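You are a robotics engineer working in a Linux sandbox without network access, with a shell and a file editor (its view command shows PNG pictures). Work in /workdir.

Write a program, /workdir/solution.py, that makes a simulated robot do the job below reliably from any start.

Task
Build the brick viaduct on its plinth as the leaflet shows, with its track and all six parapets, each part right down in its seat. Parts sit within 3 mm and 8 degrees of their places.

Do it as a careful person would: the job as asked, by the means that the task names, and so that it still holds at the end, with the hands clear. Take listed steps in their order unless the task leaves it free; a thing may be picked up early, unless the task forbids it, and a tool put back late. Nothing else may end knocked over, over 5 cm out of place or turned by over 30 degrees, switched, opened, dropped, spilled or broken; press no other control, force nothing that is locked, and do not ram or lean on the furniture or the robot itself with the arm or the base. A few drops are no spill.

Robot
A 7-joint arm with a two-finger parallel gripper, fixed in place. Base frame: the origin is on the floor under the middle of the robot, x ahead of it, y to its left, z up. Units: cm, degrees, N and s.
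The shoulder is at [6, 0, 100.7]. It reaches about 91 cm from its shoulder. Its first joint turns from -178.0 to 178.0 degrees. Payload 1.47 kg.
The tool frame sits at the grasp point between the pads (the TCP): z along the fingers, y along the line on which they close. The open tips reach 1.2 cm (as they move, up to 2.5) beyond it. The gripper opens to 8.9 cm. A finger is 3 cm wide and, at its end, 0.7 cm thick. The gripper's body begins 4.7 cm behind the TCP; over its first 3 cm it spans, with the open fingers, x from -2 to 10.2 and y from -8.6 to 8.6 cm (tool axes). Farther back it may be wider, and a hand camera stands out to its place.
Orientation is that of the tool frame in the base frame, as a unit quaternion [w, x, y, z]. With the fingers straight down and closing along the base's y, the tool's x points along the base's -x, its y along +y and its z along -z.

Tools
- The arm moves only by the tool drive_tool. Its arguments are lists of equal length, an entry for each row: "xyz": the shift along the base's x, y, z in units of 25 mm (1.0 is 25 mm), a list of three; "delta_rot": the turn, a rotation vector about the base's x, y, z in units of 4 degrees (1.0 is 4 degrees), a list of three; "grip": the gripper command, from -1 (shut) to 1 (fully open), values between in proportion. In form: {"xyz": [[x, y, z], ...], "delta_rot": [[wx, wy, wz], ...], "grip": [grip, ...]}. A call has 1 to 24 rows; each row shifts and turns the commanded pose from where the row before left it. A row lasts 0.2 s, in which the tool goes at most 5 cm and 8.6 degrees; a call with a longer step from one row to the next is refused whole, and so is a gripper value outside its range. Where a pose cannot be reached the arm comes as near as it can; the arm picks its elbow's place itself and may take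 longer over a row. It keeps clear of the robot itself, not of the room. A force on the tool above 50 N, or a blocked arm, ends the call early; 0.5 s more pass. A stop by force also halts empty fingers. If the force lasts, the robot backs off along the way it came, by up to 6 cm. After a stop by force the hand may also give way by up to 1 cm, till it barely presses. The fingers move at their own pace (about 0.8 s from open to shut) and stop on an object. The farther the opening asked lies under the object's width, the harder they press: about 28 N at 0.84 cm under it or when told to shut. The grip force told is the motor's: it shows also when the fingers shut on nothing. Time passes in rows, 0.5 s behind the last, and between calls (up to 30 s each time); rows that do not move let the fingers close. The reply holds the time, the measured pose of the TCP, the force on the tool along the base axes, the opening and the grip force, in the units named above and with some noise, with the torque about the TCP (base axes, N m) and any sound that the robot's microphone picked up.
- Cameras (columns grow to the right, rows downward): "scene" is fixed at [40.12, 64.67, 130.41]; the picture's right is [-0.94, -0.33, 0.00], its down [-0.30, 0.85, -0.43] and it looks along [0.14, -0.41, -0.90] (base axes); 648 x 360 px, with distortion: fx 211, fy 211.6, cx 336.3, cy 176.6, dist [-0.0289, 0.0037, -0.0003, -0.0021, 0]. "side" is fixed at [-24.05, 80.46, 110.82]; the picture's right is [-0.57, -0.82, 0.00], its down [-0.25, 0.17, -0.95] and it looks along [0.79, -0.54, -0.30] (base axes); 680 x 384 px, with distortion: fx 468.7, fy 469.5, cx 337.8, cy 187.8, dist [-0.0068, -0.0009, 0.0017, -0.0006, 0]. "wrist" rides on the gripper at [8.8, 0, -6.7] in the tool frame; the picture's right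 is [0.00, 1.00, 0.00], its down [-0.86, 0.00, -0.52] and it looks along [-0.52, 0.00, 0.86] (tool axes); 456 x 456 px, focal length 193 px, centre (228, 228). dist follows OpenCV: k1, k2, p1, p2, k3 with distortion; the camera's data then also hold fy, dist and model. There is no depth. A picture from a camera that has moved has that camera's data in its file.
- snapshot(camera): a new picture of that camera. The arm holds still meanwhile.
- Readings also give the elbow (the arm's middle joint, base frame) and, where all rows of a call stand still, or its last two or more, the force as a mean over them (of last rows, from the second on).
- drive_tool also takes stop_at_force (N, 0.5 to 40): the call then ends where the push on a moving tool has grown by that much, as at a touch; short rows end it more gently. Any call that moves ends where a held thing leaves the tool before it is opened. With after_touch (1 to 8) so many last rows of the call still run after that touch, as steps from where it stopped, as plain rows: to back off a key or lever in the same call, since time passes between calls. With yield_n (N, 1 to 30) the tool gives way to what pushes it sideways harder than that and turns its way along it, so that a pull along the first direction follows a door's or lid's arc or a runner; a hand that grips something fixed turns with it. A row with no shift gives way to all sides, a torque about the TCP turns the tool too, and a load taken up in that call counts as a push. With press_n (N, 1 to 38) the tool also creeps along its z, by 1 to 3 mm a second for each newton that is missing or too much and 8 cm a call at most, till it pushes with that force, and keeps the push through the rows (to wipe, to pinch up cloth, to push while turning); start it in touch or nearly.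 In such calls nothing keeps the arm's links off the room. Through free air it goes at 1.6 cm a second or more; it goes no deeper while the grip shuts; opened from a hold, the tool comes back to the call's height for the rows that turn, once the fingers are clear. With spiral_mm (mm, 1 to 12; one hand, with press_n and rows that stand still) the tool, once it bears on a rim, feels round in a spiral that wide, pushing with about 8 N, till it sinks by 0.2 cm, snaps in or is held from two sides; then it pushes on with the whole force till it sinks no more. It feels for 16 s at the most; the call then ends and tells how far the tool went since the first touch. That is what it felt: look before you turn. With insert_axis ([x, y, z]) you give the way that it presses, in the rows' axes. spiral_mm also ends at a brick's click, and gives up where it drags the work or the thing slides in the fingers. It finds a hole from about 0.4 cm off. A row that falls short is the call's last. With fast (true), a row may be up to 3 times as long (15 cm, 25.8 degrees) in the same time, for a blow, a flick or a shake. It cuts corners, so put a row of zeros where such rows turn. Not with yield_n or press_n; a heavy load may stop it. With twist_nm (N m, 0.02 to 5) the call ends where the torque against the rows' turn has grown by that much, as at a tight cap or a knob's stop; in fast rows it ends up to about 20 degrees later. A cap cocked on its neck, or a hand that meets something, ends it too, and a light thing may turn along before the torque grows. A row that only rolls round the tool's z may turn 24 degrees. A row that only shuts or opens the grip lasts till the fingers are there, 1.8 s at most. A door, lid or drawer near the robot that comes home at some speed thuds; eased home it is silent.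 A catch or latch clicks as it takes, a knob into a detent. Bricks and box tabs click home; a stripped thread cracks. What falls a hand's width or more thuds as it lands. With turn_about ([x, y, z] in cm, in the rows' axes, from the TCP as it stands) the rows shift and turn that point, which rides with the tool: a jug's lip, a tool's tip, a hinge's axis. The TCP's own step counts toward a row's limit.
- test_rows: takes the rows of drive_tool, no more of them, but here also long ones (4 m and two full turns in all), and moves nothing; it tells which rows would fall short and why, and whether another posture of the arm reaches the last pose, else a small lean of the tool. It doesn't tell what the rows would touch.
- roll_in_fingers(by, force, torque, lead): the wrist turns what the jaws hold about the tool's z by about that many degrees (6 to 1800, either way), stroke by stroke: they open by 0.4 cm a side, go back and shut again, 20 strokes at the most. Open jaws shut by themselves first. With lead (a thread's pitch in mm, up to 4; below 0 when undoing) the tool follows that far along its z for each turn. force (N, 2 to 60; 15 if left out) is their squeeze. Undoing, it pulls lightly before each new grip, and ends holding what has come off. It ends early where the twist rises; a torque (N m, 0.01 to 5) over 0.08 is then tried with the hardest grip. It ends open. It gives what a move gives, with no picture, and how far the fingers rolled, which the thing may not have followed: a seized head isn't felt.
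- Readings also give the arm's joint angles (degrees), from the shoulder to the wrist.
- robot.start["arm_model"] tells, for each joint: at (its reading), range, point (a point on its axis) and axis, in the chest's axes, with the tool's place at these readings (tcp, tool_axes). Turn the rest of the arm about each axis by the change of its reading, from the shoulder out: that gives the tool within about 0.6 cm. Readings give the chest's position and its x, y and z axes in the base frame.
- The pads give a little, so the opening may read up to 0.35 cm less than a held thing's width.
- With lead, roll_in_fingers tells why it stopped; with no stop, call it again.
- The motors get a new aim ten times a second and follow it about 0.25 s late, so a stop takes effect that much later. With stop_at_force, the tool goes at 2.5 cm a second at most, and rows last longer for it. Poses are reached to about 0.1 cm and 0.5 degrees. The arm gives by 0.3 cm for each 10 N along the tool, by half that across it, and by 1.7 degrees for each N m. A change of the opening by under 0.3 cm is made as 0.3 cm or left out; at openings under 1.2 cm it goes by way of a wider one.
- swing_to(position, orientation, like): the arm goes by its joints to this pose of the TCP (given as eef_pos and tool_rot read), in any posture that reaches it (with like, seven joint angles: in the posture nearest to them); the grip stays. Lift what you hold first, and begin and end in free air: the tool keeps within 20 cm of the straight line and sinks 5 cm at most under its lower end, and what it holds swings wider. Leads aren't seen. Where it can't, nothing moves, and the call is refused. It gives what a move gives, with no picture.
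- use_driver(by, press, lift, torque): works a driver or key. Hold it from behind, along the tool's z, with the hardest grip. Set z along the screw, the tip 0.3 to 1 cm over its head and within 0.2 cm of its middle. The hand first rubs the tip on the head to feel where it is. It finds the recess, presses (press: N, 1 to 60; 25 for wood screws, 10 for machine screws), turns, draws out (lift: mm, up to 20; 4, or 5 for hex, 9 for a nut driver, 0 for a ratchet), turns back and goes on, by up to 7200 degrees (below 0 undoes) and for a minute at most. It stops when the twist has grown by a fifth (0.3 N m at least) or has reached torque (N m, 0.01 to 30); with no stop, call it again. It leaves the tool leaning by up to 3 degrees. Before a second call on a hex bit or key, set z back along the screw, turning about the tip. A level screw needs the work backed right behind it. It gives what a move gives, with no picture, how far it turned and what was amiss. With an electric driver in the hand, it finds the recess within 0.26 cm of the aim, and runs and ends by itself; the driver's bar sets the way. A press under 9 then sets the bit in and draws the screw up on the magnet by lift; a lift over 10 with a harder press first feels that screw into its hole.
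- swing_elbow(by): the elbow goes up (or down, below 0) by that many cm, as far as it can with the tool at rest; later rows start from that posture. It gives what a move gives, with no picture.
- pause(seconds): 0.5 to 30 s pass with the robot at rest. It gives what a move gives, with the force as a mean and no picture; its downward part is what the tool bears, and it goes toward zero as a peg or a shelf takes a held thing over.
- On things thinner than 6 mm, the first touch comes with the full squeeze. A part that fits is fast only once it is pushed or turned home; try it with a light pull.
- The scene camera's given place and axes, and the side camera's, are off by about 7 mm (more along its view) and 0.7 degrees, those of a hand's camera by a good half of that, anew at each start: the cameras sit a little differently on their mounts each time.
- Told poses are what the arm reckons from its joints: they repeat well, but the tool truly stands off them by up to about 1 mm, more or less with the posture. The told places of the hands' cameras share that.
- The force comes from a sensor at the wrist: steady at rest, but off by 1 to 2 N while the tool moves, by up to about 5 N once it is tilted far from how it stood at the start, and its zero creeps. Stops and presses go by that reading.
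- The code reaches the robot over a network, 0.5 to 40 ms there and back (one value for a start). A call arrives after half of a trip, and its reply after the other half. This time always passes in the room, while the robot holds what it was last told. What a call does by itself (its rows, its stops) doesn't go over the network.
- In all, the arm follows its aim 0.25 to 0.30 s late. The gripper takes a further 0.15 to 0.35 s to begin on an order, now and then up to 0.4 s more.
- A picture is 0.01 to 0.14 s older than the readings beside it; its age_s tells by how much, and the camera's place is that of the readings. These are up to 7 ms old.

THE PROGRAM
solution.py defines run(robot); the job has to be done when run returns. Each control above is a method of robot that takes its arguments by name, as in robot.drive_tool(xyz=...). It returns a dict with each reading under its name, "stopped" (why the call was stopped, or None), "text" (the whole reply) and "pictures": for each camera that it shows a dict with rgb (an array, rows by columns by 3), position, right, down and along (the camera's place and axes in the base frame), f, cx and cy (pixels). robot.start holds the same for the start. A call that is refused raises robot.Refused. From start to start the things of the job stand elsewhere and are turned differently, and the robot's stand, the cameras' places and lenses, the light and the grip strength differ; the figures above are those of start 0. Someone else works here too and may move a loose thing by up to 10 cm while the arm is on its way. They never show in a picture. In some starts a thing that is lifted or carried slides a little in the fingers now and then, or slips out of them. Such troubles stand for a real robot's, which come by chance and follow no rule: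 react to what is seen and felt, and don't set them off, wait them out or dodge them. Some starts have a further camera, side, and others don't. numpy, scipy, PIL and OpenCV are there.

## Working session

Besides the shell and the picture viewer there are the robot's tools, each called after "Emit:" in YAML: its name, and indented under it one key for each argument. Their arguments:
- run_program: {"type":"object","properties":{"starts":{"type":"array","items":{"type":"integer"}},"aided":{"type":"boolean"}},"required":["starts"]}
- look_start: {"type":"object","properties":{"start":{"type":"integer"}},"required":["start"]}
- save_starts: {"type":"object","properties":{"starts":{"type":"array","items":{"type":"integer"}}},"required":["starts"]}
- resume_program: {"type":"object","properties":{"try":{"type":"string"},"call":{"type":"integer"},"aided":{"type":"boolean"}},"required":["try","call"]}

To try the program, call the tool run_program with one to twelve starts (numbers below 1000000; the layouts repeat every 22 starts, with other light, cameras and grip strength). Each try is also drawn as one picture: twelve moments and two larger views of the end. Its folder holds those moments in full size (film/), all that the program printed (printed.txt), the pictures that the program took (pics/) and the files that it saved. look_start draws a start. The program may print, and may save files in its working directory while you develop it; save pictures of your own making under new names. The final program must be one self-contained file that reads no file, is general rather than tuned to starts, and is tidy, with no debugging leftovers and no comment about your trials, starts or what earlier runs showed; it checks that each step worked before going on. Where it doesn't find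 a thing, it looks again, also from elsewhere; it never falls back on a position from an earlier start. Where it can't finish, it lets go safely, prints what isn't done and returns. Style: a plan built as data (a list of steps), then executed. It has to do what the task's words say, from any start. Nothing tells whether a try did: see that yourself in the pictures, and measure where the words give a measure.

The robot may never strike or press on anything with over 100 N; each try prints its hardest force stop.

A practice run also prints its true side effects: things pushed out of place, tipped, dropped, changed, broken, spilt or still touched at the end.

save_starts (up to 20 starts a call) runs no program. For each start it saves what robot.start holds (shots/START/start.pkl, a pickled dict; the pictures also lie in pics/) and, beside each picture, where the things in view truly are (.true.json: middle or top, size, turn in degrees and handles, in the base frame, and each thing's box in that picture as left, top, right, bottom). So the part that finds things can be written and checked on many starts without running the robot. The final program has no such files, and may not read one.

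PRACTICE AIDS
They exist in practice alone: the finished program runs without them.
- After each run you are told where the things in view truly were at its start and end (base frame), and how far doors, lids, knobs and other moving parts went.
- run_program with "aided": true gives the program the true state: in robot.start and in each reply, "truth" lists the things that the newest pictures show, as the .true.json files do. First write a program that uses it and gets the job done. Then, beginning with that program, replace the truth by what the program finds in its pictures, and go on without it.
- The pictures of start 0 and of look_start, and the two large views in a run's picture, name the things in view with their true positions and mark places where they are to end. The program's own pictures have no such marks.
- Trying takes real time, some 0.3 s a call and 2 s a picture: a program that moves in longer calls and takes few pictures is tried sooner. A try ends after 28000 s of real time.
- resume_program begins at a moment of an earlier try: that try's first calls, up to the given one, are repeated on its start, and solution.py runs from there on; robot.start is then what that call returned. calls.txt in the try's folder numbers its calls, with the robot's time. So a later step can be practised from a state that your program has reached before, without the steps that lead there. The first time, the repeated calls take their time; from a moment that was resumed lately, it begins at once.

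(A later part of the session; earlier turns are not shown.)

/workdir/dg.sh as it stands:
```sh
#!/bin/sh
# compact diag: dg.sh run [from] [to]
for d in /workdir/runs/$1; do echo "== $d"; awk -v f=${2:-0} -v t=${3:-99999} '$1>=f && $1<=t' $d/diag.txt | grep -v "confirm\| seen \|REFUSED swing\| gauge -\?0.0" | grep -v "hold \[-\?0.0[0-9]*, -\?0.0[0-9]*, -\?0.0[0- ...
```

```bash
cd /workdir; cat src/g_world.py src/f_arm.py
```

```text
# ---------------------------------------------------------------------------- what stands where

SURROUNDINGS = np.array([box for box, _ in block(BOARD_X, BOARD_Y, (-5, 0)) + block(90, (TABLE_FRONT, 70), (-9, -BOARD_THICKNESS))])
UNSEEN = np.array([box for box, _ in block((-62, -17), (-24, 18), (0, 13)) + block((17, 62), (-24, 18), (0, 9))])
VIADUCT_ROOM = np.array([box for box, _ in block(20, 7, (3, 40))])


class World:
    """The site, the loose parts and the seated ones, as the hand camera has seen them."""

    def __init__(self, hand, plan):
        self.hand, self.plan = hand, plan
        self.site, self.mount, self.palette = None, CAMERA_MOUNT, None
        self.loose, self.fresh, self.seated, self.surveyed = [], [], {}, False

    def fixed(self):
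        return fixtures(self.site) + list(self.seated.values())

    def missing(self):
        kinds = [step.kind for step in self.plan]
        for body in self.loose + list(self.seated.values()) + [self.hand.held] * (self.hand.held is not None):
            kinds.remove(body.kind)
        return kinds

    def open_steps(self):
        """The steps that are not done and have all that they rest on."""
        return [step for step in self.plan
                if step.name not in self.seated and all(name in self.seated for name in step.rests_on)]

    def top_steps(self):
        """The steps that are done and that nothing rests on."""
        bearing = [name for step in self.plan if step.name in self.seated for name in step.rests_on]
        return [step for step in self.plan if step.name in self.seated and step.name not in bearing]

    def obstacles(self, without=()):
        rows = [solids(SURROUNDINGS, self.site), solids(LEAFLET, self.site @ LEAFLET_POSE)]
        rows += [body.solids() for body in self.fixed()] + [body.hull() for body in self.loose if body not in without]
        return np.concatenate(rows + [solids(UNSEEN, self.site)] * (not self.surveyed))

    def views_of(self, target, distance, bearings, slant=27):
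        """Pictures of a place from these bearings in the site, each that many degrees from overhead."""
        views, obstacles = [], self.obstacles()
        for bearing in bearings:
            direction = self.site[:3, :3] @ apply(spin(Z, bearing) @ spin(Y, slant), Z)
            pose = self.hand.viewpoint(target, target + distance * direction, obstacles)
            if pose is not None:
                self.hand.travel(pose, obstacles)
                views.append(self.hand.look(self.mount))
        return views

    def views_at(self, x, y, distance, bearings):
        return self.views_of(apply(self.site, np.array([x, y, 1.0])), distance, bearings)

    def locate(self, turn):
        """Finds the plinth: roughly from the room's cameras, then from the hand, all round if need be."""
        pictures = self.hand.robot.start["pictures"]
        guesses = [spot_plinth([fixed_view(pictures[name])], (40, 0), 75, range(65, 92, 3), 1.25)[0]
                   for name in ("scene", "side") if name in pictures]
        guesses += [spin(Z, bearing) @ shift(58, 0, guesses[0][2, 3]) @ spin(Z, -90) for bearing in (0, 45, -45)]
        for self.site in guesses:
            views = self.views_at(0, 0, 34, np.add((-90, 180, 0), turn))
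            if len(views) < 2:
                continue
            site, match = spot_plinth(views, self.site[:2, 3], 32, self.site[2, 3] + np.arange(-8, 6, 1.0), 0.6)
            if match > 0.5:
                self.site, self.mount, support = calibrate(site, views)
                if support > 0.4:
                    return views
        raise Setback("the plinth is not to be seen")

    def feel_board(self):
        """Touches the board with the shut fingers, which tells its height better than pictures do."""
        self.hand.grip(0)
        above = self.site @ shift(3, -9.5, 2.5 + tip_reach(0)) @ spin(Z, -90) @ spin(X, 180)
        self.hand.travel(above if self.hand.arm.solve(above) is not None else above @ spin(Z, 90), self.obstacles())
        rise = self.hand.feel(solids(SURROUNDINGS, self.site), beyond=0.8)
        self.hand.nudge(0, 0, 3)
        self.hand.grip(OPEN)
        return self.site[2, 3] + (rise if abs(rise) < 0.6 else 0)

    def tour(self, turn):
        views = []
        for x in (36, 0, -36):
            bearings = (-90, 90) if x == 0 else (-90, -20, 50, 130, 200)
            views += self.views_at(x, -8 if x == 0 else -5, 29, np.add(bearings, turn))
        return views

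    def explore(self, turn):
        """Finds the board, sets the hand camera by it and finds the parts."""
        views = self.locate(turn)
        height = self.feel_board()
        views += self.tour(turn)
        self.site, self.mount, _ = calibrate(self.site, views, height)
        self.palette = palette_of(self.site, views)
        self.review(views, AREA)
        self.surveyed = True

    def survey(self, turn):
        """Looks over the whole table anew."""
        self.hand.grip(OPEN)
        self.review(self.tour(turn), AREA)

    def look_over(self, turn):
        """Looks at the viaduct from all sides."""
        views = []
        for x, bearings in ((-9, (-100, 180, 100)), (0, (90, -90)), (9, (-80, 0, 80))):
            views += self.views_of(apply(self.site, np.array([x, 0, 12.0])), 19, np.add(bearings, turn), slant=35)
        self.review(views, AREA)

    def check_seated(self, views):
        """Strikes off the seated parts that the pictures plainly do not bear out."""
        tops = {step.name: self.seated[step.name] for step in self.top_steps()}
        evidence = Evidence(views, self.site, self.palette, [body for body in self.fixed() if body not in tops.values()])
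        evidence.known += tops.values()
        gone = [name for name, body in tops.items() if evidence.belies(body)]
        for name in gone:
            del self.seated[name]
        if gone:
            self.check_seated(views)

    def review(self, views, area, suspect=None):
        """Checks the parts against the pictures and looks in the area for those that are gone."""
        self.check_seated(views)
        evidence = Evidence(views, self.site, self.palette, self.fixed())
        before, self.loose = self.loose, []
        for body in sorted(before, key=lambda body: -body.shape.size.prod()):
            if body is suspect or evidence.belies(body):
                body = evidence.confirm(body)
            else:
                evidence.explain(body)
            self.loose += [body] * (body is not None)
        seats = [part(step.kind, self.site @ step.place) for step in self.open_steps()]
        self.loose += evidence.find(self.missing(), area, seats)

    def inspect(self, body, turn=0):
        """Looks closely where a part should be; returns it as now seen, or None if it is not there."""
        self.hand.grip(OPEN)
        x, y, _ = apply(invert(self.site), body.middle)
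        fall = body.bottom - self.site[2, 3] - Ground(self.site, self.fixed()).height_at(x, y)
        target = body.middle - Z * fall * (body not in self.loose)
        views = self.views_of(target, 18 + body.shape.size.max() / 3, np.add((-170, -80, 10), turn))
        if views:
            self.review(views, np.clip([(x - 16, y - 16), (x + 16, y + 16)], *AREA), body)
        self.fresh = [other for other in self.loose if other.kind == body.kind and np.linalg.norm(other.middle - target) < 3]
        return min(self.fresh, key=lambda other: np.linalg.norm(other.middle - target), default=None)


# ------------------------------------------------------------------------------------- the arm

class Setback(Exception):
    """Something went otherwise than planned; it names the body, if any, that needs a fresh look."""

    def __init__(self, message, body=None):
        super().__init__(message)
        self.body = body


class Arm:
    """The arm's kinematics, with the elbow up and in the arm's plane."""
    DRIVEN = [0, 1, 3, 4, 5, 6]

    def __init__(self, start):
        model, chest = start["arm_model"], frame(np.transpose(start["chest axes"]), start["chest position"])
        self.zero, self.limits = np.array(model["at"]), np.array(model["range"]) + (5, -5)
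        self.limits[3] = 42, 158
        self.points, self.axes = apply(chest, np.array(model["point"])), np.array(model["axis"]) @ chest[:3, :3].T
        self.tool = chest @ frame(np.transpose(model["tool_axes"]), model["tcp"])

    def forward(self, angles):
        """The tool's pose, and each joint's place and axis."""
        pose, points, axes = np.eye(4), np.empty((7, 3)), np.empty((7, 3))
        for joint, (point, axis, angle) in enumerate(zip(self.points, self.axes, angles - self.zero)):
            points[joint], axes[joint] = apply(pose, point), pose[:3, :3] @ axis
            turn = spin(axis, angle)
            turn[:3, 3] = point - turn[:3, :3] @ point
            pose = pose @ turn
        return pose @ self.tool, points, axes

    def solve(self, pose, near=None):
        """Joint angles for the pose, or None."""
        if near is None:
            x, y = (pose[:3, 3] - 25 * pose[:3, 2] - self.points[0])[:2]
            angles = np.array([np.degrees(np.arctan2(y, x)), 10, 0, 100, 0, 70, 0])
            tool, _, axes = self.forward(angles)
            angles[6] = turn_between(aligning(tool[:3, 2], pose[:3, 2]) @ tool, pose) @ pose[:3, 2] * (axes[6] @ tool[:3, 2])
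        else:
            angles = np.array(near, float)
        for _ in range(25):
            tool, points, axes = self.forward(angles)
            error = np.r_[pose[:3, 3] - tool[:3, 3], 30 * cv2.Rodrigues(pose[:3, :3] @ tool[:3, :3].T)[0][:, 0]]
            if np.abs(error).max() < 0.03:
                angles[6] = (angles[6] + 180) % 360 - 180 if near is None else angles[6]
                return angles if ((angles > self.limits[:, 0]) & (angles < self.limits[:, 1])).all() else None
            moves = np.hstack([np.cross(axes, tool[:3, 3] - points), 30 * axes])[self.DRIVEN]
            step = np.degrees(moves @ np.linalg.solve(moves.T @ moves + np.eye(6), error))
            angles[self.DRIVEN] += step * min(1, 25 / np.abs(step).max())
            angles[3] = min(angles[3], self.limits[3, 1] + 1)
            if angles[3] < self.limits[3, 0] - 15:
                break
        return None

    def strain(self, angles):
        """A cost for postures that are nearly stretched, folded or wound up."""
        return max(angles[3] - 145, 55 - angles[3], 20 - abs(angles[5]), abs(angles[6]) - 155, 0) / 15

    def forearm(self, angles):
        elbow, wrist = self.forward(angles)[1][3:5]
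        reach = np.linalg.norm(wrist - elbow)
        return solids(np.array([[(-6, -6, 0), (6, 6, reach + 5)]]), shift(elbow) @ aligning(Z, unit(wrist - elbow)))

    def rise(self, pose, angles, height):
        """Poses and angles on a way straight up to that height, drawn in where the reach ends."""
        way = [(pose, angles)]
        while pose[2, 3] < height - 0.5:
            inward = unit((self.points[0] - pose[:3, 3]) * (1, 1, 0))
            for pull in (0, 0.7, 1.5, 3, -1.5):
                above = shift(pull * inward + min(3, height - pose[2, 3]) * Z) @ pose
                if (solved := self.solve(above, angles)) is not None:
                    break
            else:
                break
            pose, angles = above, solved
            way.append((pose, angles))
        return way


def between(start, end, step=1.0):
    """Poses along the straight way from one pose to another, ends included."""
    move, turn = end[:3, 3] - start[:3, 3], turn_between(start, end)
    count = int(np.ceil(max(np.linalg.norm(move) / step, np.linalg.norm(turn) / 8, 1e-3)))
    return [shift(share * move) @ about(start[:3, 3], spin(turn, share)) @ start for share in np.linspace(0, 1, count + 1)]


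class Hand:
    """Moves the hand, and keeps the commanded pose and what is held (as a body in the tool frame)."""

    def __init__(self, robot):
        self.robot, self.arm, self.reading = robot, Arm(robot.start), robot.start
        self.aim, self.order, self.held = self.pose, OPEN, None

    @property
    def pose(self):
        return pose_of(self.reading)

    @property
    def angles(self):
        return np.array(self.reading["joint angles"])

    @property
    def load(self):
        return self.held.at(self.pose @ self.held.pose)

    def solids(self, poses):
        rows = solids(hand_boxes(self.reading["width"]), poses)
        return rows if self.held is None else np.concatenate([rows, solids(self.held.shape.boxes, poses @ self.held.pose)])

    def _note(self, reading):
        self.reading = reading
        let_slip = reading["width"] < self.order + 0.2 or "left the tool" in (reading["stopped"] or "")
        if self.held is not None and let_slip:
            lost, self.held = self.load, None
            raise Setback(f"a {lost.kind} has left the fingers", lost)

    def _rows(self, rows, **options):
        return self.robot.drive_tool(xyz=[list(move / 2.5) for move, _ in rows],
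                                     delta_rot=[list(turn / 4) for _, turn in rows],
                                     grip=[2 * self.order / OPEN - 1] * len(rows), **options)

    def drive(self, *goals, step=4.0, touch=None):
        """Goes straight from pose to pose. With touch, it ends at that force, and tells whether it did."""
        way = [self.aim]
        for goal in goals:
            way += between(way[-1], goal, step)[1:]
        for first in range(0, len(way) - 1, 24):
            leg = way[first:first + 25]
            reading = self._rows([(b[:3, 3] - a[:3, 3], turn_between(a, b)) for a, b in itertools.pairwise(leg)],
                                 **({"stop_at_force": touch} if touch else {}))
            self.aim, reached = leg[-1], pose_of(reading)
            if touch and reading["stopped"]:
                along = unit(leg[-1][:3, 3] - leg[0][:3, 3])
                self.aim = shift(along * (along @ (reached - self.aim)[:3, 3])) @ self.aim
            elif reading["stopped"] or np.linalg.norm((reached - self.aim)[:3, 3]) > 1:
                self.aim = reached
                self._note(reading)
                raise Setback("the hand fell short")
            self._note(reading)
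            if reading["stopped"]:
                return True
        return False

    def nudge(self, *offset, **options):
        return self.drive(shift(*offset) @ self.aim, **options)

    def sink_to(self, level, beyond=0.4):
        """Sinks till it touches, gently near the level where that is due; tells how much higher it was."""
        for stop, step in ((level + 1.0, 0.3), (level - beyond, 0.12)):
            if self.aim[2, 3] > stop + 0.1 and self.nudge(0, 0, stop - self.aim[2, 3], step=step, touch=2.5):
                return self.pose[2, 3] - level
        return -np.inf

    def feel(self, obstacles, beyond=0.4):
        """Sinks onto the obstacles; tells how much higher they are than thought."""
        rows, level = self.solids(self.aim), self.aim[2, 3]
        while (gap := clearance(rows, obstacles)) > 0.003:
            rows[:, 0, 2] -= gap
            level -= gap
        return self.sink_to(level, beyond)

    def wipe(self, move, force):
        """Slides along while it presses down with that force, and lifts off; tells how far it came."""
        start, count = self.pose, int(np.ceil(np.linalg.norm(move) / 0.5))
        for done in range(0, count, 24):
            if self._rows([(move / count, np.zeros(3))] * min(count - done, 24),
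                          press_n=force, insert_axis=[0, 0, -1], stop_at_force=15)["stopped"]:
                break
        self.reading = self._rows([(2.5 * Z, np.zeros(3))] * 2)
        self.aim = self.pose
        return (self.aim - start)[:3, 3] * (1, 1, 0)

    def centre_on(self, goal):
        """Goes to a pose and takes out what the arm has missed it by."""
        self.drive(goal, step=2.0)
        miss = (goal - self.pose)[:3, 3]
        if np.linalg.norm(miss[:2]) > 0.06:
            self.nudge(miss)

    def grip(self, opening):
        opening, self.held = float(np.clip(opening, 0, OPEN)), None
        if opening != self.order:
            self.order = opening
            self.reading = self._rows([(np.zeros(3), np.zeros(3))])

    def _swing(self, arc, angles):
        """Swings by the joints to the arc's end, or else follows the arc by rows."""
        x, y, z, w = Rotation.from_matrix(arc[-1][:3, :3]).as_quat()
        try:
            reading = self.robot.swing_to(position=list(arc[-1][:3, 3]), orientation=[w, x, y, z], like=list(angles))
        except self.robot.Refused:
            self.drive(*arc[1:], step=3.5)
            return
        self.aim = pose_of(reading) if reading["stopped"] else arc[-1]
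        self._note(reading)
        if reading["stopped"]:
            raise Setback("a swing was stopped")

    def travel(self, goal, obstacles):
        """Swings to a pose, rising first and sinking last no more than the obstacles need."""
        if (final := self.arm.solve(goal)) is None:
            raise Setback("a pose is out of reach")
        lowest = min(self.aim[2, 3], goal[2, 3])
        for height in lowest + np.arange(0, 37, 4):
            up, down = self.arm.rise(self.aim, self.angles, height), self.arm.rise(goal, final, height)
            start, (top, end) = up[-1][1], down[-1]
            count = int(np.abs(end - start).max() / 4) + 3
            arc = np.array([self.arm.forward(angles)[0] for angles in np.linspace(start, end, count)[:-1]] + [top])
            if clearance(self.solids(arc), obstacles) > (2.0 if count > 8 else 1.2):
                self.drive(*(pose for pose, _ in up[1:]), step=3.5)
                self._swing(arc, end)
                self._descend([pose for pose, _ in down[-2::-1]])
                return
        raise Setback("there is no free way")

    def _descend(self, way):
        """Comes down by these poses; with a load the last two gently, as it may have slid or dropped."""
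        gentle = way[-2:] if self.held is not None else []
        self.drive(*way[:len(way) - len(gentle)], step=3.5)
        if self.drive(*gentle, step=0.5, touch=6):
            raise Setback(f"a {self.held.kind} has met something on its way down", self.load)

    def look(self, mount):
        return wrist_view(self.robot.snapshot(camera="wrist")["pictures"]["wrist"], self.reading, mount)

    def viewpoint(self, target, eye, obstacles):
        """The handiest tool pose that has the camera near the eye and the target clear of the fingers."""
        inward = unit((self.arm.points[0] - eye) * (1, 1, 0))
        for offset in (0, 3 * inward, -4 * inward, 6 * inward + 2 * Z, 5 * Z, 10 * inward + 3 * Z, 15 * inward + 3 * Z):
            options = []
            for heading, tilt in itertools.product(range(0, 360, 20), (0, 12, 24, 36, 48)):
                turn = spin(Z, heading) @ spin(X, 180) @ spin(Y, tilt)
                pose = shift(eye + offset - apply(turn, CAMERA_MOUNT[:3, 3])) @ turn
                x, y, z = apply(invert(pose @ CAMERA_MOUNT), target)
                aside, below = np.degrees(np.arctan2((x, y), z))
                if abs(aside) < 22 and -30 < below < 2:
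                    roll = np.linalg.norm(turn_between(self.aim, pose))
                    options.append((abs(aside) / 15 + abs(below + 12) / 15 + tilt / 40 + roll / 70, pose))
            for _, pose in sorted(options, key=lambda option: option[0]):
                if clearance(self.solids(pose), obstacles) > 2.2 and (angles := self.arm.solve(pose)) is not None:
                    if self.arm.strain(angles) < 0.8:
                        return pose
        return None
```

```bash
cd /workdir; cat src/e_find.py src/b_kit.py
```

```text
# ------------------------------------------------------------------------------- finding parts

AREA = np.array([(-62.0, -24.0), (62.0, 18.0)])
HUES = np.array([0, 0.25 + 0.255j, 0.48 + 0.36j, 0.28 + 0.42j, 0, 0.38 + 0.56j, 0.03 + 1j])
LEVELS = (-BOARD_THICKNESS, 0.0, 0.7, 2.2)
FACES = [np.eye(4), spin(X, 90), spin(Y, 90)]


def palette_of(site, views):
    """The chroma of each material in this light, from that of the board, the lawn and the table."""
    def median(xs, ys, z):
        points = apply(site, np.array(list(itertools.product(xs, ys, [z])), float))
        seen = np.concatenate([view.at(view.chroma, points[view.shows(points)]) for view in views])
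        return np.median(seen.real) + 1j * np.median(seen.imag)

    board = median(range(-17, 18, 2), (-11, -9, -7, 7, 9), 0)
    palette = board + HUES * abs(median(range(-17, 18, 2), (-4, 4), 2.2) - board)
    palette[TABLE] = median((-49, -47, -45, 45, 47, 49), range(-22, 12, 2), -BOARD_THICKNESS)
    return palette


def levelled(body, height):
    """The body set flat on its lowest face at that height."""
    axes = body.pose[:3, :3]
    up = np.abs(axes[2]).argmax()
    body = body.at(about(body.middle, aligning(axes[:, up] * np.sign(axes[2, up]), Z)) @ body.pose)
    return body.at(shift(0, 0, height - body.bottom) @ body.pose)


def turned_over(body):
    """The poses that fill the same room as the body's but differ from it."""
    axes = (X, Y, Z) if body.kind == "abutment" else (X,)
    return [body.at(body.pose @ about(body.shape.middle, spin(axis, 180))) for axis in axes]


def plausible(body, colour, support):
    """A parapet's thin sides take on the colour of what is near them."""
    return colour > (-0.35 if body.kind == "parapet" else 0.2) and support > 0.45


class Ground:
    """The height, in the site, of what loose parts can rest on."""
    CELL = 0.05

    def __init__(self, site, bodies):
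        self.to_cells = np.diag([1 / self.CELL, 1 / self.CELL, 1, 1]) @ shift(*-AREA[0], 0) @ invert(site)
        heights = np.full(np.int32((AREA[1] - AREA[0]) / self.CELL)[::-1], -BOARD_THICKNESS, np.float32)
        boxes = [apply(self.to_cells @ body.pose, corners) for body in [Body(BOARD_TILES, site)] + list(bodies)
                 for corners in box_corners(body.shape.boxes)]
        for corners in sorted(boxes, key=lambda box: box[:, 2].max()):
            cv2.fillConvexPoly(heights, cv2.convexHull(np.int32(corners[:, :2])), corners[:, 2].max())
        self.lowest, self.highest = cv2.erode(heights, np.ones((7, 7))), cv2.dilate(heights, np.ones((7, 7)))

    def allow_for(self, body):
        """Lets things rest on a loose part, too."""
        corners, top = apply(self.to_cells @ body.pose, box_corners(body.shape.hull)), np.zeros_like(self.highest, np.uint8)
        cv2.fillConvexPoly(top, cv2.convexHull(np.int32(corners[:, :2])), 1)
        self.highest[top > 0] = np.maximum(self.highest[top > 0], corners[:, 2].max())

    def height_at(self, x, y):
        column, row = np.int32((np.clip((x, y), AREA[0], AREA[1] - 1) - AREA[0]) / self.CELL)
        return round(float(self.lowest[row, column]), 2)

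    def depth(self, shape, poses):
        """How far the shape is sunk at each of the poses; below zero it floats."""
        matrices = self.to_cells @ poses
        x, y, z = (matrices[:, :3, :3] @ shape.edges[::2, 0].T + matrices[:, :3, 3:]).transpose(1, 0, 2)
        cells = y.astype(int).clip(0, len(self.lowest) - 1), x.astype(int).clip(0, self.lowest.shape[1] - 1)
        return (self.lowest[cells] - z).max(1).clip(0) - (z - self.highest[cells]).min(1).clip(0)

    def misfit(self, body):
        return abs(self.depth(body.shape, body.pose[None])[0])

    def rested(self, body, eye):
        """The body moved along the line of sight from the eye till it rests on the ground."""
        ray = eye - body.middle
        return body.at(shift(ray / ray[2] * self.depth(body.shape, body.pose[None])[0]) @ body.pose)


class Evidence:
    """Tells for each pixel how much better a part's material fits it than what is known to be there."""

    def __init__(self, views, site, palette, fixed, grounded=True):
        self.views, self.site, self.palette, self.known = views, site, palette, list(fixed)
        self.gains, self.best_views = {view: self._gain_of(view) for view in views}, {}
        self.ground = Ground(site, fixed) if grounded else None
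        self.slots = [part("parapet", site @ shift(x, y, 0.3)) for x in (25.6, 37.4) for y in (-9, -13, -17)]

    def _paint(self, view):
        paint = np.full(view.free.shape, 255, np.uint8)
        for x, y in itertools.product(range(-64, 64, 8), range(-24, 24, 8)):
            view.fill(paint, apply(self.site, CORNERS * (8, 8, 0) + (x, y, -BOARD_THICKNESS)), TABLE)
        for x, z in itertools.product(range(-24, 24, 8), range(-2, 30, 4)):
            view.fill(paint, apply(self.site @ LEAFLET_POSE, CORNERS * (8, 0, 4) + (x, 0, z)), 255)
        boxes = [(apply(body.pose, corners), material) for body in [Body(BOARD_TILES, self.site)] + self.known
                 for corners, material in zip(box_corners(body.shape.boxes), body.shape.materials)]
        for corners, material in sorted(boxes, key=lambda box: box[0][:, 2].max()):
            view.fill(paint, corners, material)
        return paint

    def _gain_of(self, view):
        redder = np.maximum(view.chroma.real - self.palette[BRICK].real - 0.03, 0)
        chroma = (view.chroma - redder * (1 + 0.16j)).astype(np.complex64)
        noise = 1.5 / view.tone[..., 1] ** 2

        def likeness(colour, spread):
            return np.exp(-0.5 * (np.abs(chroma - colour) / (spread + noise)) ** 2)

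        paint = self._paint(view)
        colours = self.palette.astype(np.complex64)
        first, second = (colours[np.minimum(change(paint, np.ones((3, 3))), GRASS)] for change in (cv2.erode, cv2.dilate))
        blend = np.clip(((chroma - first) * np.conj(second - first)).real / (np.abs(second - first) ** 2 + 1e-6), 0, 1)
        behind = np.where(paint <= GRASS, 0.25 + likeness(first + blend * (second - first), 0.03), 1)
        gain = np.zeros((STONE + 1, *paint.shape), np.float32)
        for material in (GRAVEL, BRICK, STONE):
            fit = 0.1 + likeness(colours[material], 0.07 if material == BRICK else 0.05)
            gain[material] = (fit - behind) / (fit + behind) * view.trust * view.free
        gain[BOARD] = view.free
        return gain

    def explain(self, body):
        """Takes the pixels of a body that has been found out of the evidence."""
        self.known.append(body)
        self.ground.allow_for(body)
        for view, gain in self.gains.items():
            covered = np.zeros_like(view.free)
            for corners in box_corners(body.shape.boxes):
                view.fill(covered, apply(body.pose, corners), 1)
            gain[:, cv2.dilate(covered, np.ones((3, 3))) > 0] = 0

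    def views_on(self, body):
        """The few views that show most of the place where the body is."""
        cell = tuple(np.round(body.middle[:2] / 6))
        if cell not in self.best_views:
            points = np.r_[6 * np.array(cell), self.site[2, 3]] + np.vstack([CORNERS * 8, CORNERS * 4 + 2]) - (4, 4, 0)
            self.best_views[cell] = sorted(self.views, key=lambda view: -(
                view.shows(points) / np.linalg.norm(points - view.eye, axis=1) ** 2).sum())[:6]
        return self.best_views[cell]

    def weigh(self, body, poses):
        """For poses near the body's: the colour evidence, the area seen and the edge evidence."""
        points, normals, materials, area = body.shape.skin
        colour, seen, lines = np.zeros((3, len(poses)))
        for view in self.views_on(body):
            gain = self.gains[view]
            to_eye = np.einsum("nji,nj->ni", poses[:, :3, :3], view.eye - poses[:, :3, 3]) - body.shape.middle
            front = ~hidden(body.shape.boxes, points + 0.01 * normals, apply(invert(body.pose), view.eye))
            facing = area * np.maximum(unit(to_eye) @ normals[front].T, 0)
            rows, columns = view.pixels_under(poses, points[front])
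            colour += (gain[materials[front], rows, columns] * facing).sum(1)
            seen += (gain[BOARD, rows, columns] * facing).sum(1)
            edge, across, _ = view.edges_of(body)
            rows, columns = view.pixels_under(poses, edge)
            lines += ((view.grain[rows, columns] * gain[BOARD, rows, columns]) @ (across @ (1, -1j)) ** 2).real
        return colour, seen, lines * body.shape.step

    def score(self, body, poses=None):
        poses = body.pose[None] if poses is None else poses
        colour, seen, lines = self.weigh(body, poses)
        misfit = (np.abs(self.ground.depth(body.shape, poses)) - 0.15).clip(0, 2) if self.ground else 0
        return colour + 0.15 * lines - 0.4 * seen * misfit

    def seeds(self, kind, area, count, cell=0.4):
        """Rough poses where the pictures agree on something of the part's colour and size."""
        shape = SHAPES[kind]
        size = tuple(np.int32((area[1] - area[0]) / cell))
        images = [cv2.merge([gain[np.unique(shape.materials)].max(0), gain[BOARD]]) for gain in self.gains.values()]

        @functools.cache
        def layer(z):
            plane = self.site @ shift(*area[0], z) @ np.diag([cell, cell, 1, 1])
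            total = sum(view.flatten(image, plane, size) for view, image in zip(self.views, images))
            return total[..., 0] / (total[..., 1] + 1)

        heights, across, found = np.arange(-0.9, 30, 0.6), np.arange(-18, 19) * cell, []
        for face, level in itertools.product(FACES, {*LEVELS, self.ground.height_at(0, 1.6)}):
            length, width, height = np.abs(face[:3, :3]) @ shape.size
            if height > 4 * min(length, width) and kind != "pier":
                continue
            slab = np.mean([layer(z) for z in heights[(heights > level) & (heights < level + max(height, 0.7))]], 0)
            matches = np.array([cv2.filter2D(slab, -1, np.float32(
                (np.abs(across * np.cos(yaw) + across[:, None] * np.sin(yaw)) < length / 2)
                & (np.abs(across[:, None] * np.cos(yaw) - across * np.sin(yaw)) < width / 2)))
                for yaw in np.radians(range(0, 180, 10))]) * cell ** 2 / (length * width)
            best = matches.max(0)
            for row, column in zip(*np.nonzero((best > 0.02) & (best == cv2.dilate(best, np.ones((7, 7)))))):
                place = np.r_[area[0] + cell * np.array([column, row]), level + height / 2]
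                if level < 1 or (np.abs(place[:2]) < PLINTH.hull[1, :2]).all():
                    turn = spin(Z, 10 * matches[:, row, column].argmax()) @ face
                    found.append((best[row, column], part(kind, self.site @ shift(place) @ turn @ shift(-shape.middle))))
        found = [body for _, body in sorted(found, key=lambda item: -item[0])[:12 * count]]
        chosen = []
        for body in sorted(found, key=lambda body: -self.score(body)[0]):
            if sum(np.linalg.norm(body.middle - other.middle) < 3 for other in chosen) < 2:
                chosen.append(body)
        return chosen[:2 * count]

    def search(self, body, pivot=None, reach=0.6, rounds=6):
        """Climbs to the best pose near a rough one; with a pivot, only across and about that axis."""
        lever = np.linalg.norm(body.shape.size * (1 - np.eye(3)), axis=1) / 2
        axis = np.arange(3) == pivot
        spread = np.diag(np.r_[np.ones(3), 1 / lever] * reach * (np.r_[~axis, axis] if axis.any() else 1)) ** 2
        for _ in range(rounds):
            steps = RANDOM.multivariate_normal(np.zeros(6), spread, 60 if axis.any() else 150)
            motions = np.tile(np.eye(4), (len(steps), 1, 1))
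            motions[:, :3, :3], motions[:, :3, 3] = Rotation.from_rotvec(steps[:, 3:]).as_matrix(), steps[:, :3]
            scores = self.score(body, body.pose @ about(body.shape.middle, motions))
            best = steps[np.argsort(-scores)[:len(steps) // 10]]
            body = body.at(body.pose @ about(body.shape.middle, twist(best.mean(0))))
            spread = 0.25 * spread + 0.75 * best.T @ best / len(best)
        return body

    def settle(self, body):
        """Fits the edges, either way up, and flat on whatever it may stand on if that fits as well."""
        views = self.views_on(body)
        ways = sorted([body] + turned_over(body), key=lambda way: -self.score(way)[0] * (1 + 0.05 * way.pose[2, 2]))[:2]
        ways += [self.search(way, rounds=10) for way in ways]
        fits = [fit_edges(way, views, self.known, radii=(2, 1.5, 1.5)) for way in ways]
        eye = np.mean([view.eye for view in views], 0)
        fits += [fit_edges(self.ground.rested(way, eye), views, self.known, (1, 1, 0.01, 1, 1, 15), radii=(2, 1.5))
                 for way, _ in fits if 0.15 < self.ground.misfit(way) < 2]
        flats = []
        for (way, _), level in itertools.product(fits, LEVELS):
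            flat = levelled(way, self.site[2, 3] + level)
            if (flat.distance(way) < 0.9 and self.ground.misfit(flat) < 0.06
                    and all(flat.distance(other) > 0.15 for other in flats)):
                flats.append(flat)
        for flat in flats:
            flat, support = fit_edges(flat, views, self.known, LEVEL, radii=(2, 1.5, 1.5))
            fits.append((flat, support + 0.1))
        for slot in self.slots:
            if body.kind == "parapet" and abs(body.pose[2, 2]) > 0.9 and np.linalg.norm(slot.middle - body.middle) < 1:
                flat, support = fit_edges(slot, views, self.known, np.multiply(LEVEL, 0.1), radii=(2, 1.5))
                fits.append((flat, support + 0.2))

        def merit(fit):
            colour, seen, _ = self.weigh(fit[0], fit[0].pose[None])
            misfit = self.ground.misfit(fit[0])
            return fit[1] + 0.5 * colour[0] / (seen[0] + 1e-6) - 0.5 * max(misfit - 0.12, 0) + 0.08 * fit[0].pose[2, 2]
        return max(fits, key=merit)[0]

    def quality(self, body):
        """How well the colours and the edges bear a body out, each from 0 to 1, and the area seen."""
        colour, seen, _ = self.weigh(body, body.pose[None])
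        support = fit_edges(body, self.views_on(body), self.known, (0.01,) * 6, radii=(2,))[1]
        return colour[0] / (0.6 * seen[0] + 1e-6), support, seen[0]

    def belies(self, body):
        """Whether the place of a body is in plain view, and the body is not there."""
        colour, support, seen = self.quality(body)
        if DEBUG: DEBUG('seen', body, round(colour, 2), round(support, 2), round(seen / np.sort(body.shape.size)[1:].prod(), 1))
        return seen > 2 * np.sort(body.shape.size)[1:].prod() and not plausible(body, colour, support)

    def leanings(self, body):
        """The best two poses found from starts at which the part leans, as it may on something else."""
        axes = [axis for axis in body.pose[:3, :3].T if abs(axis[2]) < 0.8]
        starts = [way.at(about(way.middle, spin(axis, tilt)) @ way.pose)
                  for way in [body] + turned_over(body) * (body.kind == "abutment") for axis in axes for tilt in (-22, 22)]
        return sorted((self.search(start, reach=0.9, rounds=8) for start in starts), key=lambda way: -self.score(way)[0])[:2]

    def confirm(self, *rivals):
        """The best of these readings of one thing, if the pictures bear it out; it then counts as known."""
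        readings = sorted(map(self.settle, rivals), key=lambda body: -self.score(body)[0])
        colour, support, _ = self.quality(readings[0])
        if support < 0.6 and colour > 0.05:
            readings += [self.settle(way) for reading in readings[:2] for way in self.leanings(reading)]
        body = max(readings, key=lambda body: self.score(body)[0] * (0.5 + self.quality(body)[1]))
        colour, support, seen = self.quality(body)
        if DEBUG: DEBUG(self, body)
        if plausible(body, colour, support) and seen > body.shape.size.max():
            self.explain(body)
            return body
        return None

    def find(self, missing, area, likely):
        """Looks for the missing kinds, also at likely poses: big parts before parapets, the plainest first."""
        found = []
        for group in ([kind for kind in missing if kind != "parapet"], [kind for kind in missing if kind == "parapet"]):
            wanted = None
            while group and len(group) != wanted:
                wanted = len(group)
                rough = [self.search(seed, np.abs(seed.pose[2, :3]).argmax()) for kind in sorted(set(group))
                         for seed in self.seeds(kind, area, group.count(kind) + 1)] + self.slots + likely
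                while rough := [body for body in rough if body.kind in group
                                and all(clearance(body.hull(), other.hull()) > -0.4 for other in found)]:
                    scores, rough = zip(*sorted(((self.score(body)[0], body) for body in rough), key=lambda pair: -pair[0]))
                    if scores[0] < 0:
                        break
                    rivals = [rough[0]] + [body for score, body in zip(scores[1:], rough[1:]) if score > 0.4 * scores[0]
                                           and clearance(body.hull(), rough[0].hull()) < -0.4][:3]
                    rough = [body for body in rough if body not in rivals]
                    if body := self.confirm(*rivals):
                        found.append(body)
                        group.remove(body.kind)
        return found

DEBUG=None

# ------------------------------------------------------------------------------------- the kit

BOARD, GRAVEL, BRICK, STONE, TABLE, WOOD, GRASS = range(7)
BOARD_THICKNESS = 1.2
BOARD_X, BOARD_Y = (-43.0, 43.0), (-20.5, 11.5)
TABLE_FRONT = -25.0


def block(x, y, z, material=BRICK):
    """One box; a single number stands for a span from minus to plus that much."""
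    spans = [sorted(span) if np.ndim(span) else (-span, span) for span in (x, y, z)]
    return [(np.transpose(spans), material)]


def pair(x, y, z, material=BRICK):
    """A box and its mirror image across y = 0."""
    return block(x, y, z, material) + block(x, np.negative(y), z, material)


def holed(length, width, z, holes, material):
    """A slab with holes, each given as (x of its middle, half length, half width)."""
    blocks, start = [], -length
    for middle, half, wide in holes:
        blocks += block((start, middle - half), width, z, material)
        blocks += pair((middle - half, middle + half), (wide, width), z, material)
        start = middle + half
    return blocks + block((start, length), width, z, material)


class Shape:
    """A union of boxes, with sample points along its edges and on its skin."""

    def __init__(self, blocks, step=0.4):
        self.boxes = np.array([box for box, _ in blocks], float)
        self.materials = np.array([material for _, material in blocks])
        self.hull = np.array([self.boxes[:, 0].min(0), self.boxes[:, 1].max(0)])
        self.middle, self.size = self.hull.mean(0), self.hull[1] - self.hull[0]
        self.corners = box_corners(self.boxes).reshape(-1, 3)
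        self.step, self.edges = step, self._edge_samples(step)
        self.skin, self.fine_skin = self._skin_samples(600), self._skin_samples(6000)

    def material_at(self, points):
        hits = within(self.boxes, points)
        return np.where(hits.any(1), self.materials[hits.argmax(1)], -1)

    def _edge_samples(self, step):
        """Rows of point, direction and the way out of the body."""
        rows = []
        for (low, high), axis in itertools.product(self.boxes, range(3)):
            along, first, second = np.roll(np.eye(3), -axis, 0)
            count = max(1, round((high - low)[axis] / step))
            share = (np.arange(count)[:, None] + 0.5) / count * along
            points = low + (high - low) * np.vstack([share + c for c in CORNERS if not c[axis]])
            quarters = np.array([first + second, first - second, -first - second, second - first])
            around = np.array([self.material_at(points + 0.004 * q) for q in quarters]).T
            filled = (around >= 0).sum(1)
            seam = (filled == 2) & (np.where(around >= 0, around, GRASS).min(1) < around.max(1))
            out = unit((around < 0) @ quarters)
            rows.append(np.stack([points, 0 * points + along, out], 1)[(filled % 2 == 1) | seam])
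        rows = np.concatenate(rows)
        return rows[np.unique(rows[:, :2].round(2).reshape(-1, 6), axis=0, return_index=True)[1]]

    def _skin_samples(self, tries):
        """Points, normals, materials, and the area that each point stands for."""
        sizes = self.boxes[:, 1] - self.boxes[:, 0]
        areas = (sizes.prod(1, keepdims=True) / sizes).ravel()
        box, axis = np.divmod(np.searchsorted(np.cumsum(areas), (np.arange(tries) + 0.5) / tries * areas.sum()), 3)
        share = (np.arange(tries)[:, None] * (0.8191725, 0.6710436, 0.5497005) + 0.5) % 1
        side = np.arange(tries) % 2
        share[np.arange(tries), axis] = side
        points, normals = self.boxes[box, 0] + share * sizes[box], np.eye(3)[axis] * (2 * side[:, None] - 1)
        outer = self.material_at(points + 0.004 * normals) < 0
        return points[outer], normals[outer], self.materials[box][outer], 2 * areas.sum() / tries


def arch_shape(length=4.14, width=2.0, radius=3.62):
    steps = np.linspace(0, radius, 7)
    blocks = holed(length, width, (4.35, 4.8), [(0, 2.0, 1.18)], BRICK) + block(length, width, (radius, 4.35))
    for low, high in zip(steps, steps[1:]):
        for side in (-1, 1):
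            blocks += block((side * np.sqrt(radius ** 2 - low ** 2), side * length), width, (low, high))
    shape = Shape(blocks)
    x, y, z = shape.edges[:, 0].T
    stepped = (z > 0.01) & (z < 4.0) & (np.abs(x) < length - 0.01)
    vault = [[(radius * np.cos(a), side * width, radius * np.sin(a)), (-np.sin(a), 0, np.cos(a)),
              unit(np.array([-np.cos(a), side, -np.sin(a)]))]
             for a in np.linspace(0.1, np.pi - 0.1, 26) for side in (-1, 1)]
    shape.edges = np.concatenate([shape.edges[~stepped], vault])
    return shape


SHAPES = {
    "abutment": Shape(
        block(2.0, 2.45, (0, 6.15)) + block((-2.0, 1.15), 2.45, (6.15, 10.9))
        + pair((1.15, 2.0), (2.1, 2.45), (6.15, 10.9)) + block((-2.0, 0.85), 2.45, (10.9, 11.5), STONE)
        + block((-2.0, 0.85), 1.25, (11.5, 12.0), GRAVEL) + pair((-2.0, 0.85), (0.44, 0.56), (12.0, 12.27), GRAVEL)
        + pair((-2.0, 0.85), (2.0, 2.6), (11.5, 12.88))
        + pair((-2.0, 0.85), (2.0, 2.6), (12.88, 12.9), STONE), 0.5),
    "pier": Shape(
        block(1.0, 2.45, (0, 6.15)) + pair(1.0, (2.08, 2.45), (6.15, 10.9)) + block(0.25, 2.08, (6.15, 10.9)), 0.5),
    "arch": arch_shape(),
    "deck": Shape(
        block(1.95, 1.1, (0, 0.4), STONE) + block(4.46, 2.8, (0.4, 0.8), STONE)
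        + block(4.46, 1.3, (0.8, 0.95), STONE)
        + pair(4.46, (1.3, 2.03), (0.8, 1.2), STONE) + pair(4.46, (2.57, 2.8), (0.8, 1.2), STONE)
        + pair((4.0, 4.46), (2.03, 2.57), (0.8, 1.2), STONE) + pair((-4.0, -4.46), (2.03, 2.57), (0.8, 1.2), STONE)),
    "track": Shape(block(6.73, 1.25, (0, 0.57), GRAVEL) + pair(6.73, (0.44, 0.56), (0.57, 0.8), GRAVEL)),
    "parapet": Shape(
        block(4.0, 0.25, (0, 0.4)) + block(4.39, 0.29, (0.4, 1.68)) + block(4.39, 0.29, (1.68, 1.7), STONE), 0.3),
}

SOCKETS = [(-14.5, 2.02, 2.46), (-4.5, 1.02, 2.46), (4.5, 1.02, 2.46), (14.5, 2.02, 2.46)]
LAWN = Shape(holed(17.8, 5.0, (1.4, 2.2), SOCKETS, GRASS), 0.6)
PLINTH = Shape(holed(17.8, 5.0, (1.4, 2.2), SOCKETS, GRASS) + block(18.0, 5.2, (0, 1.4)), 0.6)
RACK = Shape(holed(10.8, 0.8, (0, 0.7), [(-5.9, 4.05, 0.3), (5.9, 4.05, 0.3)], WOOD))
STAND = Shape(block(0.4, 1.8, (0, 0.7), WOOD))
BOARD_TILES = Shape([tile for xs in itertools.pairwise(np.linspace(*BOARD_X, 9))
                     for ys in itertools.pairwise(np.linspace(*BOARD_Y, 4))
                     for tile in block(xs, ys, (-0.01, 0), BOARD)], 5)
LEAFLET, LEAFLET_POSE = np.array([[(-22, 0, 0), (23, 12, 34)]]), shift(0, 14.5, -BOARD_THICKNESS) @ spin(X, -30)


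class Body:
    """A shape at a pose."""

    def __init__(self, shape, pose, kind=None):
        self.shape, self.pose, self.kind = shape, pose, kind

    def at(self, pose):
        return Body(self.shape, pose, self.kind)

    @property
    def middle(self):
        return apply(self.pose, self.shape.middle)

    @property
    def bottom(self):
        return apply(self.pose, self.shape.corners)[:, 2].min()

    def hull(self):
        return solids(self.shape.hull[None], self.pose)

    def solids(self):
        return solids(self.shape.boxes, self.pose)

    def ways_round(self):
        """The poses in which a part looks and fits the same."""
        return [self] if self.kind == "abutment" else [self, self.at(self.pose @ spin(Z, 180))]

    def distance(self, other):
        """How far the same corner of two poses lies apart at most."""
        corners = box_corners(self.shape.hull)
        return np.linalg.norm(apply(self.pose, corners) - apply(other.pose, corners), axis=1).max()


def part(kind, pose):
    return Body(SHAPES[kind], pose, kind)


def fixtures(site):
    """What is fast to the board: the parapet racks, the track stands and the plinth."""
    return ([Body(RACK, site @ shift(31.5, y, 0)) for y in (-9, -13, -17)]
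            + [Body(STAND, site @ shift(x, -15.5, 0)) for x in (-12.5, -4.5, 4.5, 12.5)] + [Body(PLINTH, site)])
```

```bash
cd /workdir; ./dg.sh 024_start119 200 300; cat rr.py; cat q6.py
```

```text
== /workdir/runs/024_start119
 207 352 P arc(43.1,6.11,1.57 y41 t9) seat cost 3.6 w4.0 o5.8 t23>32 sq1
 216 365 STOP the held thing left the tool; the commanded pose is now the measured one
 216 365 !! a arch has left the fingers
 224 376 P arc(34.8,6.18,2.40 y31 t0) seat cost 1.5 w4.0 o5.8 t20>20 sq1
 239 402 insert [0,0] gap 0.07 seat [-0.08,0.0]
 247 412 judge arc(8.9,0.07,9.95 y-0 t0) 0 [-0.02] e[-0.09,0.07,-0.07] t0
 247 412 P dec(-40.1,-19.50,0.61 y101 t0) seat cost 1.8 w5.6 o7.4 t0>0 sq1
 258 432 STOP the held thing left the tool; the commanded pose is now the measured one
 258 432 !! a deck has left the fingers
 266 444 MISSING ['arch','arch','deck']
 290 485 MISSING ['arch','arch','arch','deck']
 295 495 judge arc(-9.0,0.03,9.95 y0 t0) 0 [1.24] e[-0.15,-0.07,-0.07] t0
 295 495 !! no arch is in sight
"""read a recorded run: python rr.py run a b   prints calls; import for load()"""
import sys,pickle,glob,numpy as np,cv2
def load(run):
    d='/workdir/runs/'+run; start,log=pickle.load(open(d+'/rec.pkl','rb')); return start,[None]+log
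def pic(o):
    p=dict(o['pictures']['wrist']); p['rgb']=cv2.imdecode(p['rgb'],1); return p
def show(log,a,b):
    for i in range(a,b+1):
        n,k,o=log[i]
        if isinstance(o,str): print(i,n,'REFUSED',o[:80]); continue
        if n=='snapshot': print(i,n); continue
        s=''
        if n=='drive_tool': s='d%s n%d g%.2f %s'%(np.round(np.sum(k['xyz'],0)*2.5,2).tolist(),len(k['xyz']),(k['grip'][0]+1)/2*8.89,k.get('stop_at_force',''))
        print(i,n[:5],s,'t%.0f'%o['t'],o['eef_pos'],'w',o['width'],o['grip_force'],'F',o['wrist_force'],(o['stopped'] or '')[:30],o.get('sound',''))
def sheet(log,ids,out='v/m.png',crop=None,sc=1,cols=3):
    ims=[]
    for i in ids:
        while log[i][0]!='snapshot': i+=1
        im=pic(log[i][2])['rgb'][...,::-1]
        if crop: im=im[crop[1]:crop[3],crop[0]:crop[2]]
        im=cv2.resize(np.ascontiguousarray(im),None,fx=sc,fy=sc,interpolation=cv2.INTER_CUBIC); cv2.putText(im,str(i),(5,18),0,0.6,(0,255,255),2); ims.append(im)
    while len(ims)%cols: ims.append(0*ims[0])
    cv2.imwrite(out,np.vstack([np.hstack(ims[i:i+cols]) for i in range(0,len(ims),cols)]))
if __name__=='__main__':
    start,log=load(sys.argv[1])
    for r in sys.argv[2:]: show(log,*map(int,r.split('-'))); print()
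import pickle,sys
from t12 import *
import rr
def review(run,call):
    st,plans,rev=pickle.load(open(f'runs/{run}/states.pkl','rb')); start,log=rr.load(run); s=rev[call]
    r=R(); r.start=st; w=World(Hand(r),PLAN); w.site,w.mount,w.palette=s['site'],s['mount'],s['palette']; w.surveyed=True
    w.loose=[part(k,p) for k,p in s['loose']]; w.seated={n:part(k,p) for n,(k,p) in s['seated'].items()}
    V=[]
    for i in s['views']:
        j=i-1
        while isinstance(log[j][2],str) or log[j][0]=='snapshot': j-=1
        V.append(wrist_view(rr.pic(log[i][2]),log[j][2],w.mount))
    sus=s['suspect'] and next((b for b in w.loose if np.allclose(b.pose,s['suspect'][1])),None)
    return w,V,s['area'],sus
if __name__=='__main__':
    w,V,a,sus=review(sys.argv[1],int(sys.argv[2])); w.review(V,a,sus)
    b=min(w.loose,key=lambda b:np.linalg.norm(b.middle-sus.middle)); print(where(w,b),apply(invert(w.site),b.middle),tilt_of(b.pose[:3,2]))
    d=Planner(w).to_drag(b); print(d and (apply(invert(w.site),d.tool[:3,3]),d.move@w.site[:3,:3],tilt_of(-d.tool[:3,2])))
    w.loose=[b]; d=Planner(w).to_drag(b); print(d and (apply(invert(w.site),d.tool[:3,3]),d.move@w.site[:3,:3],tilt_of(-d.tool[:3,2])))
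```

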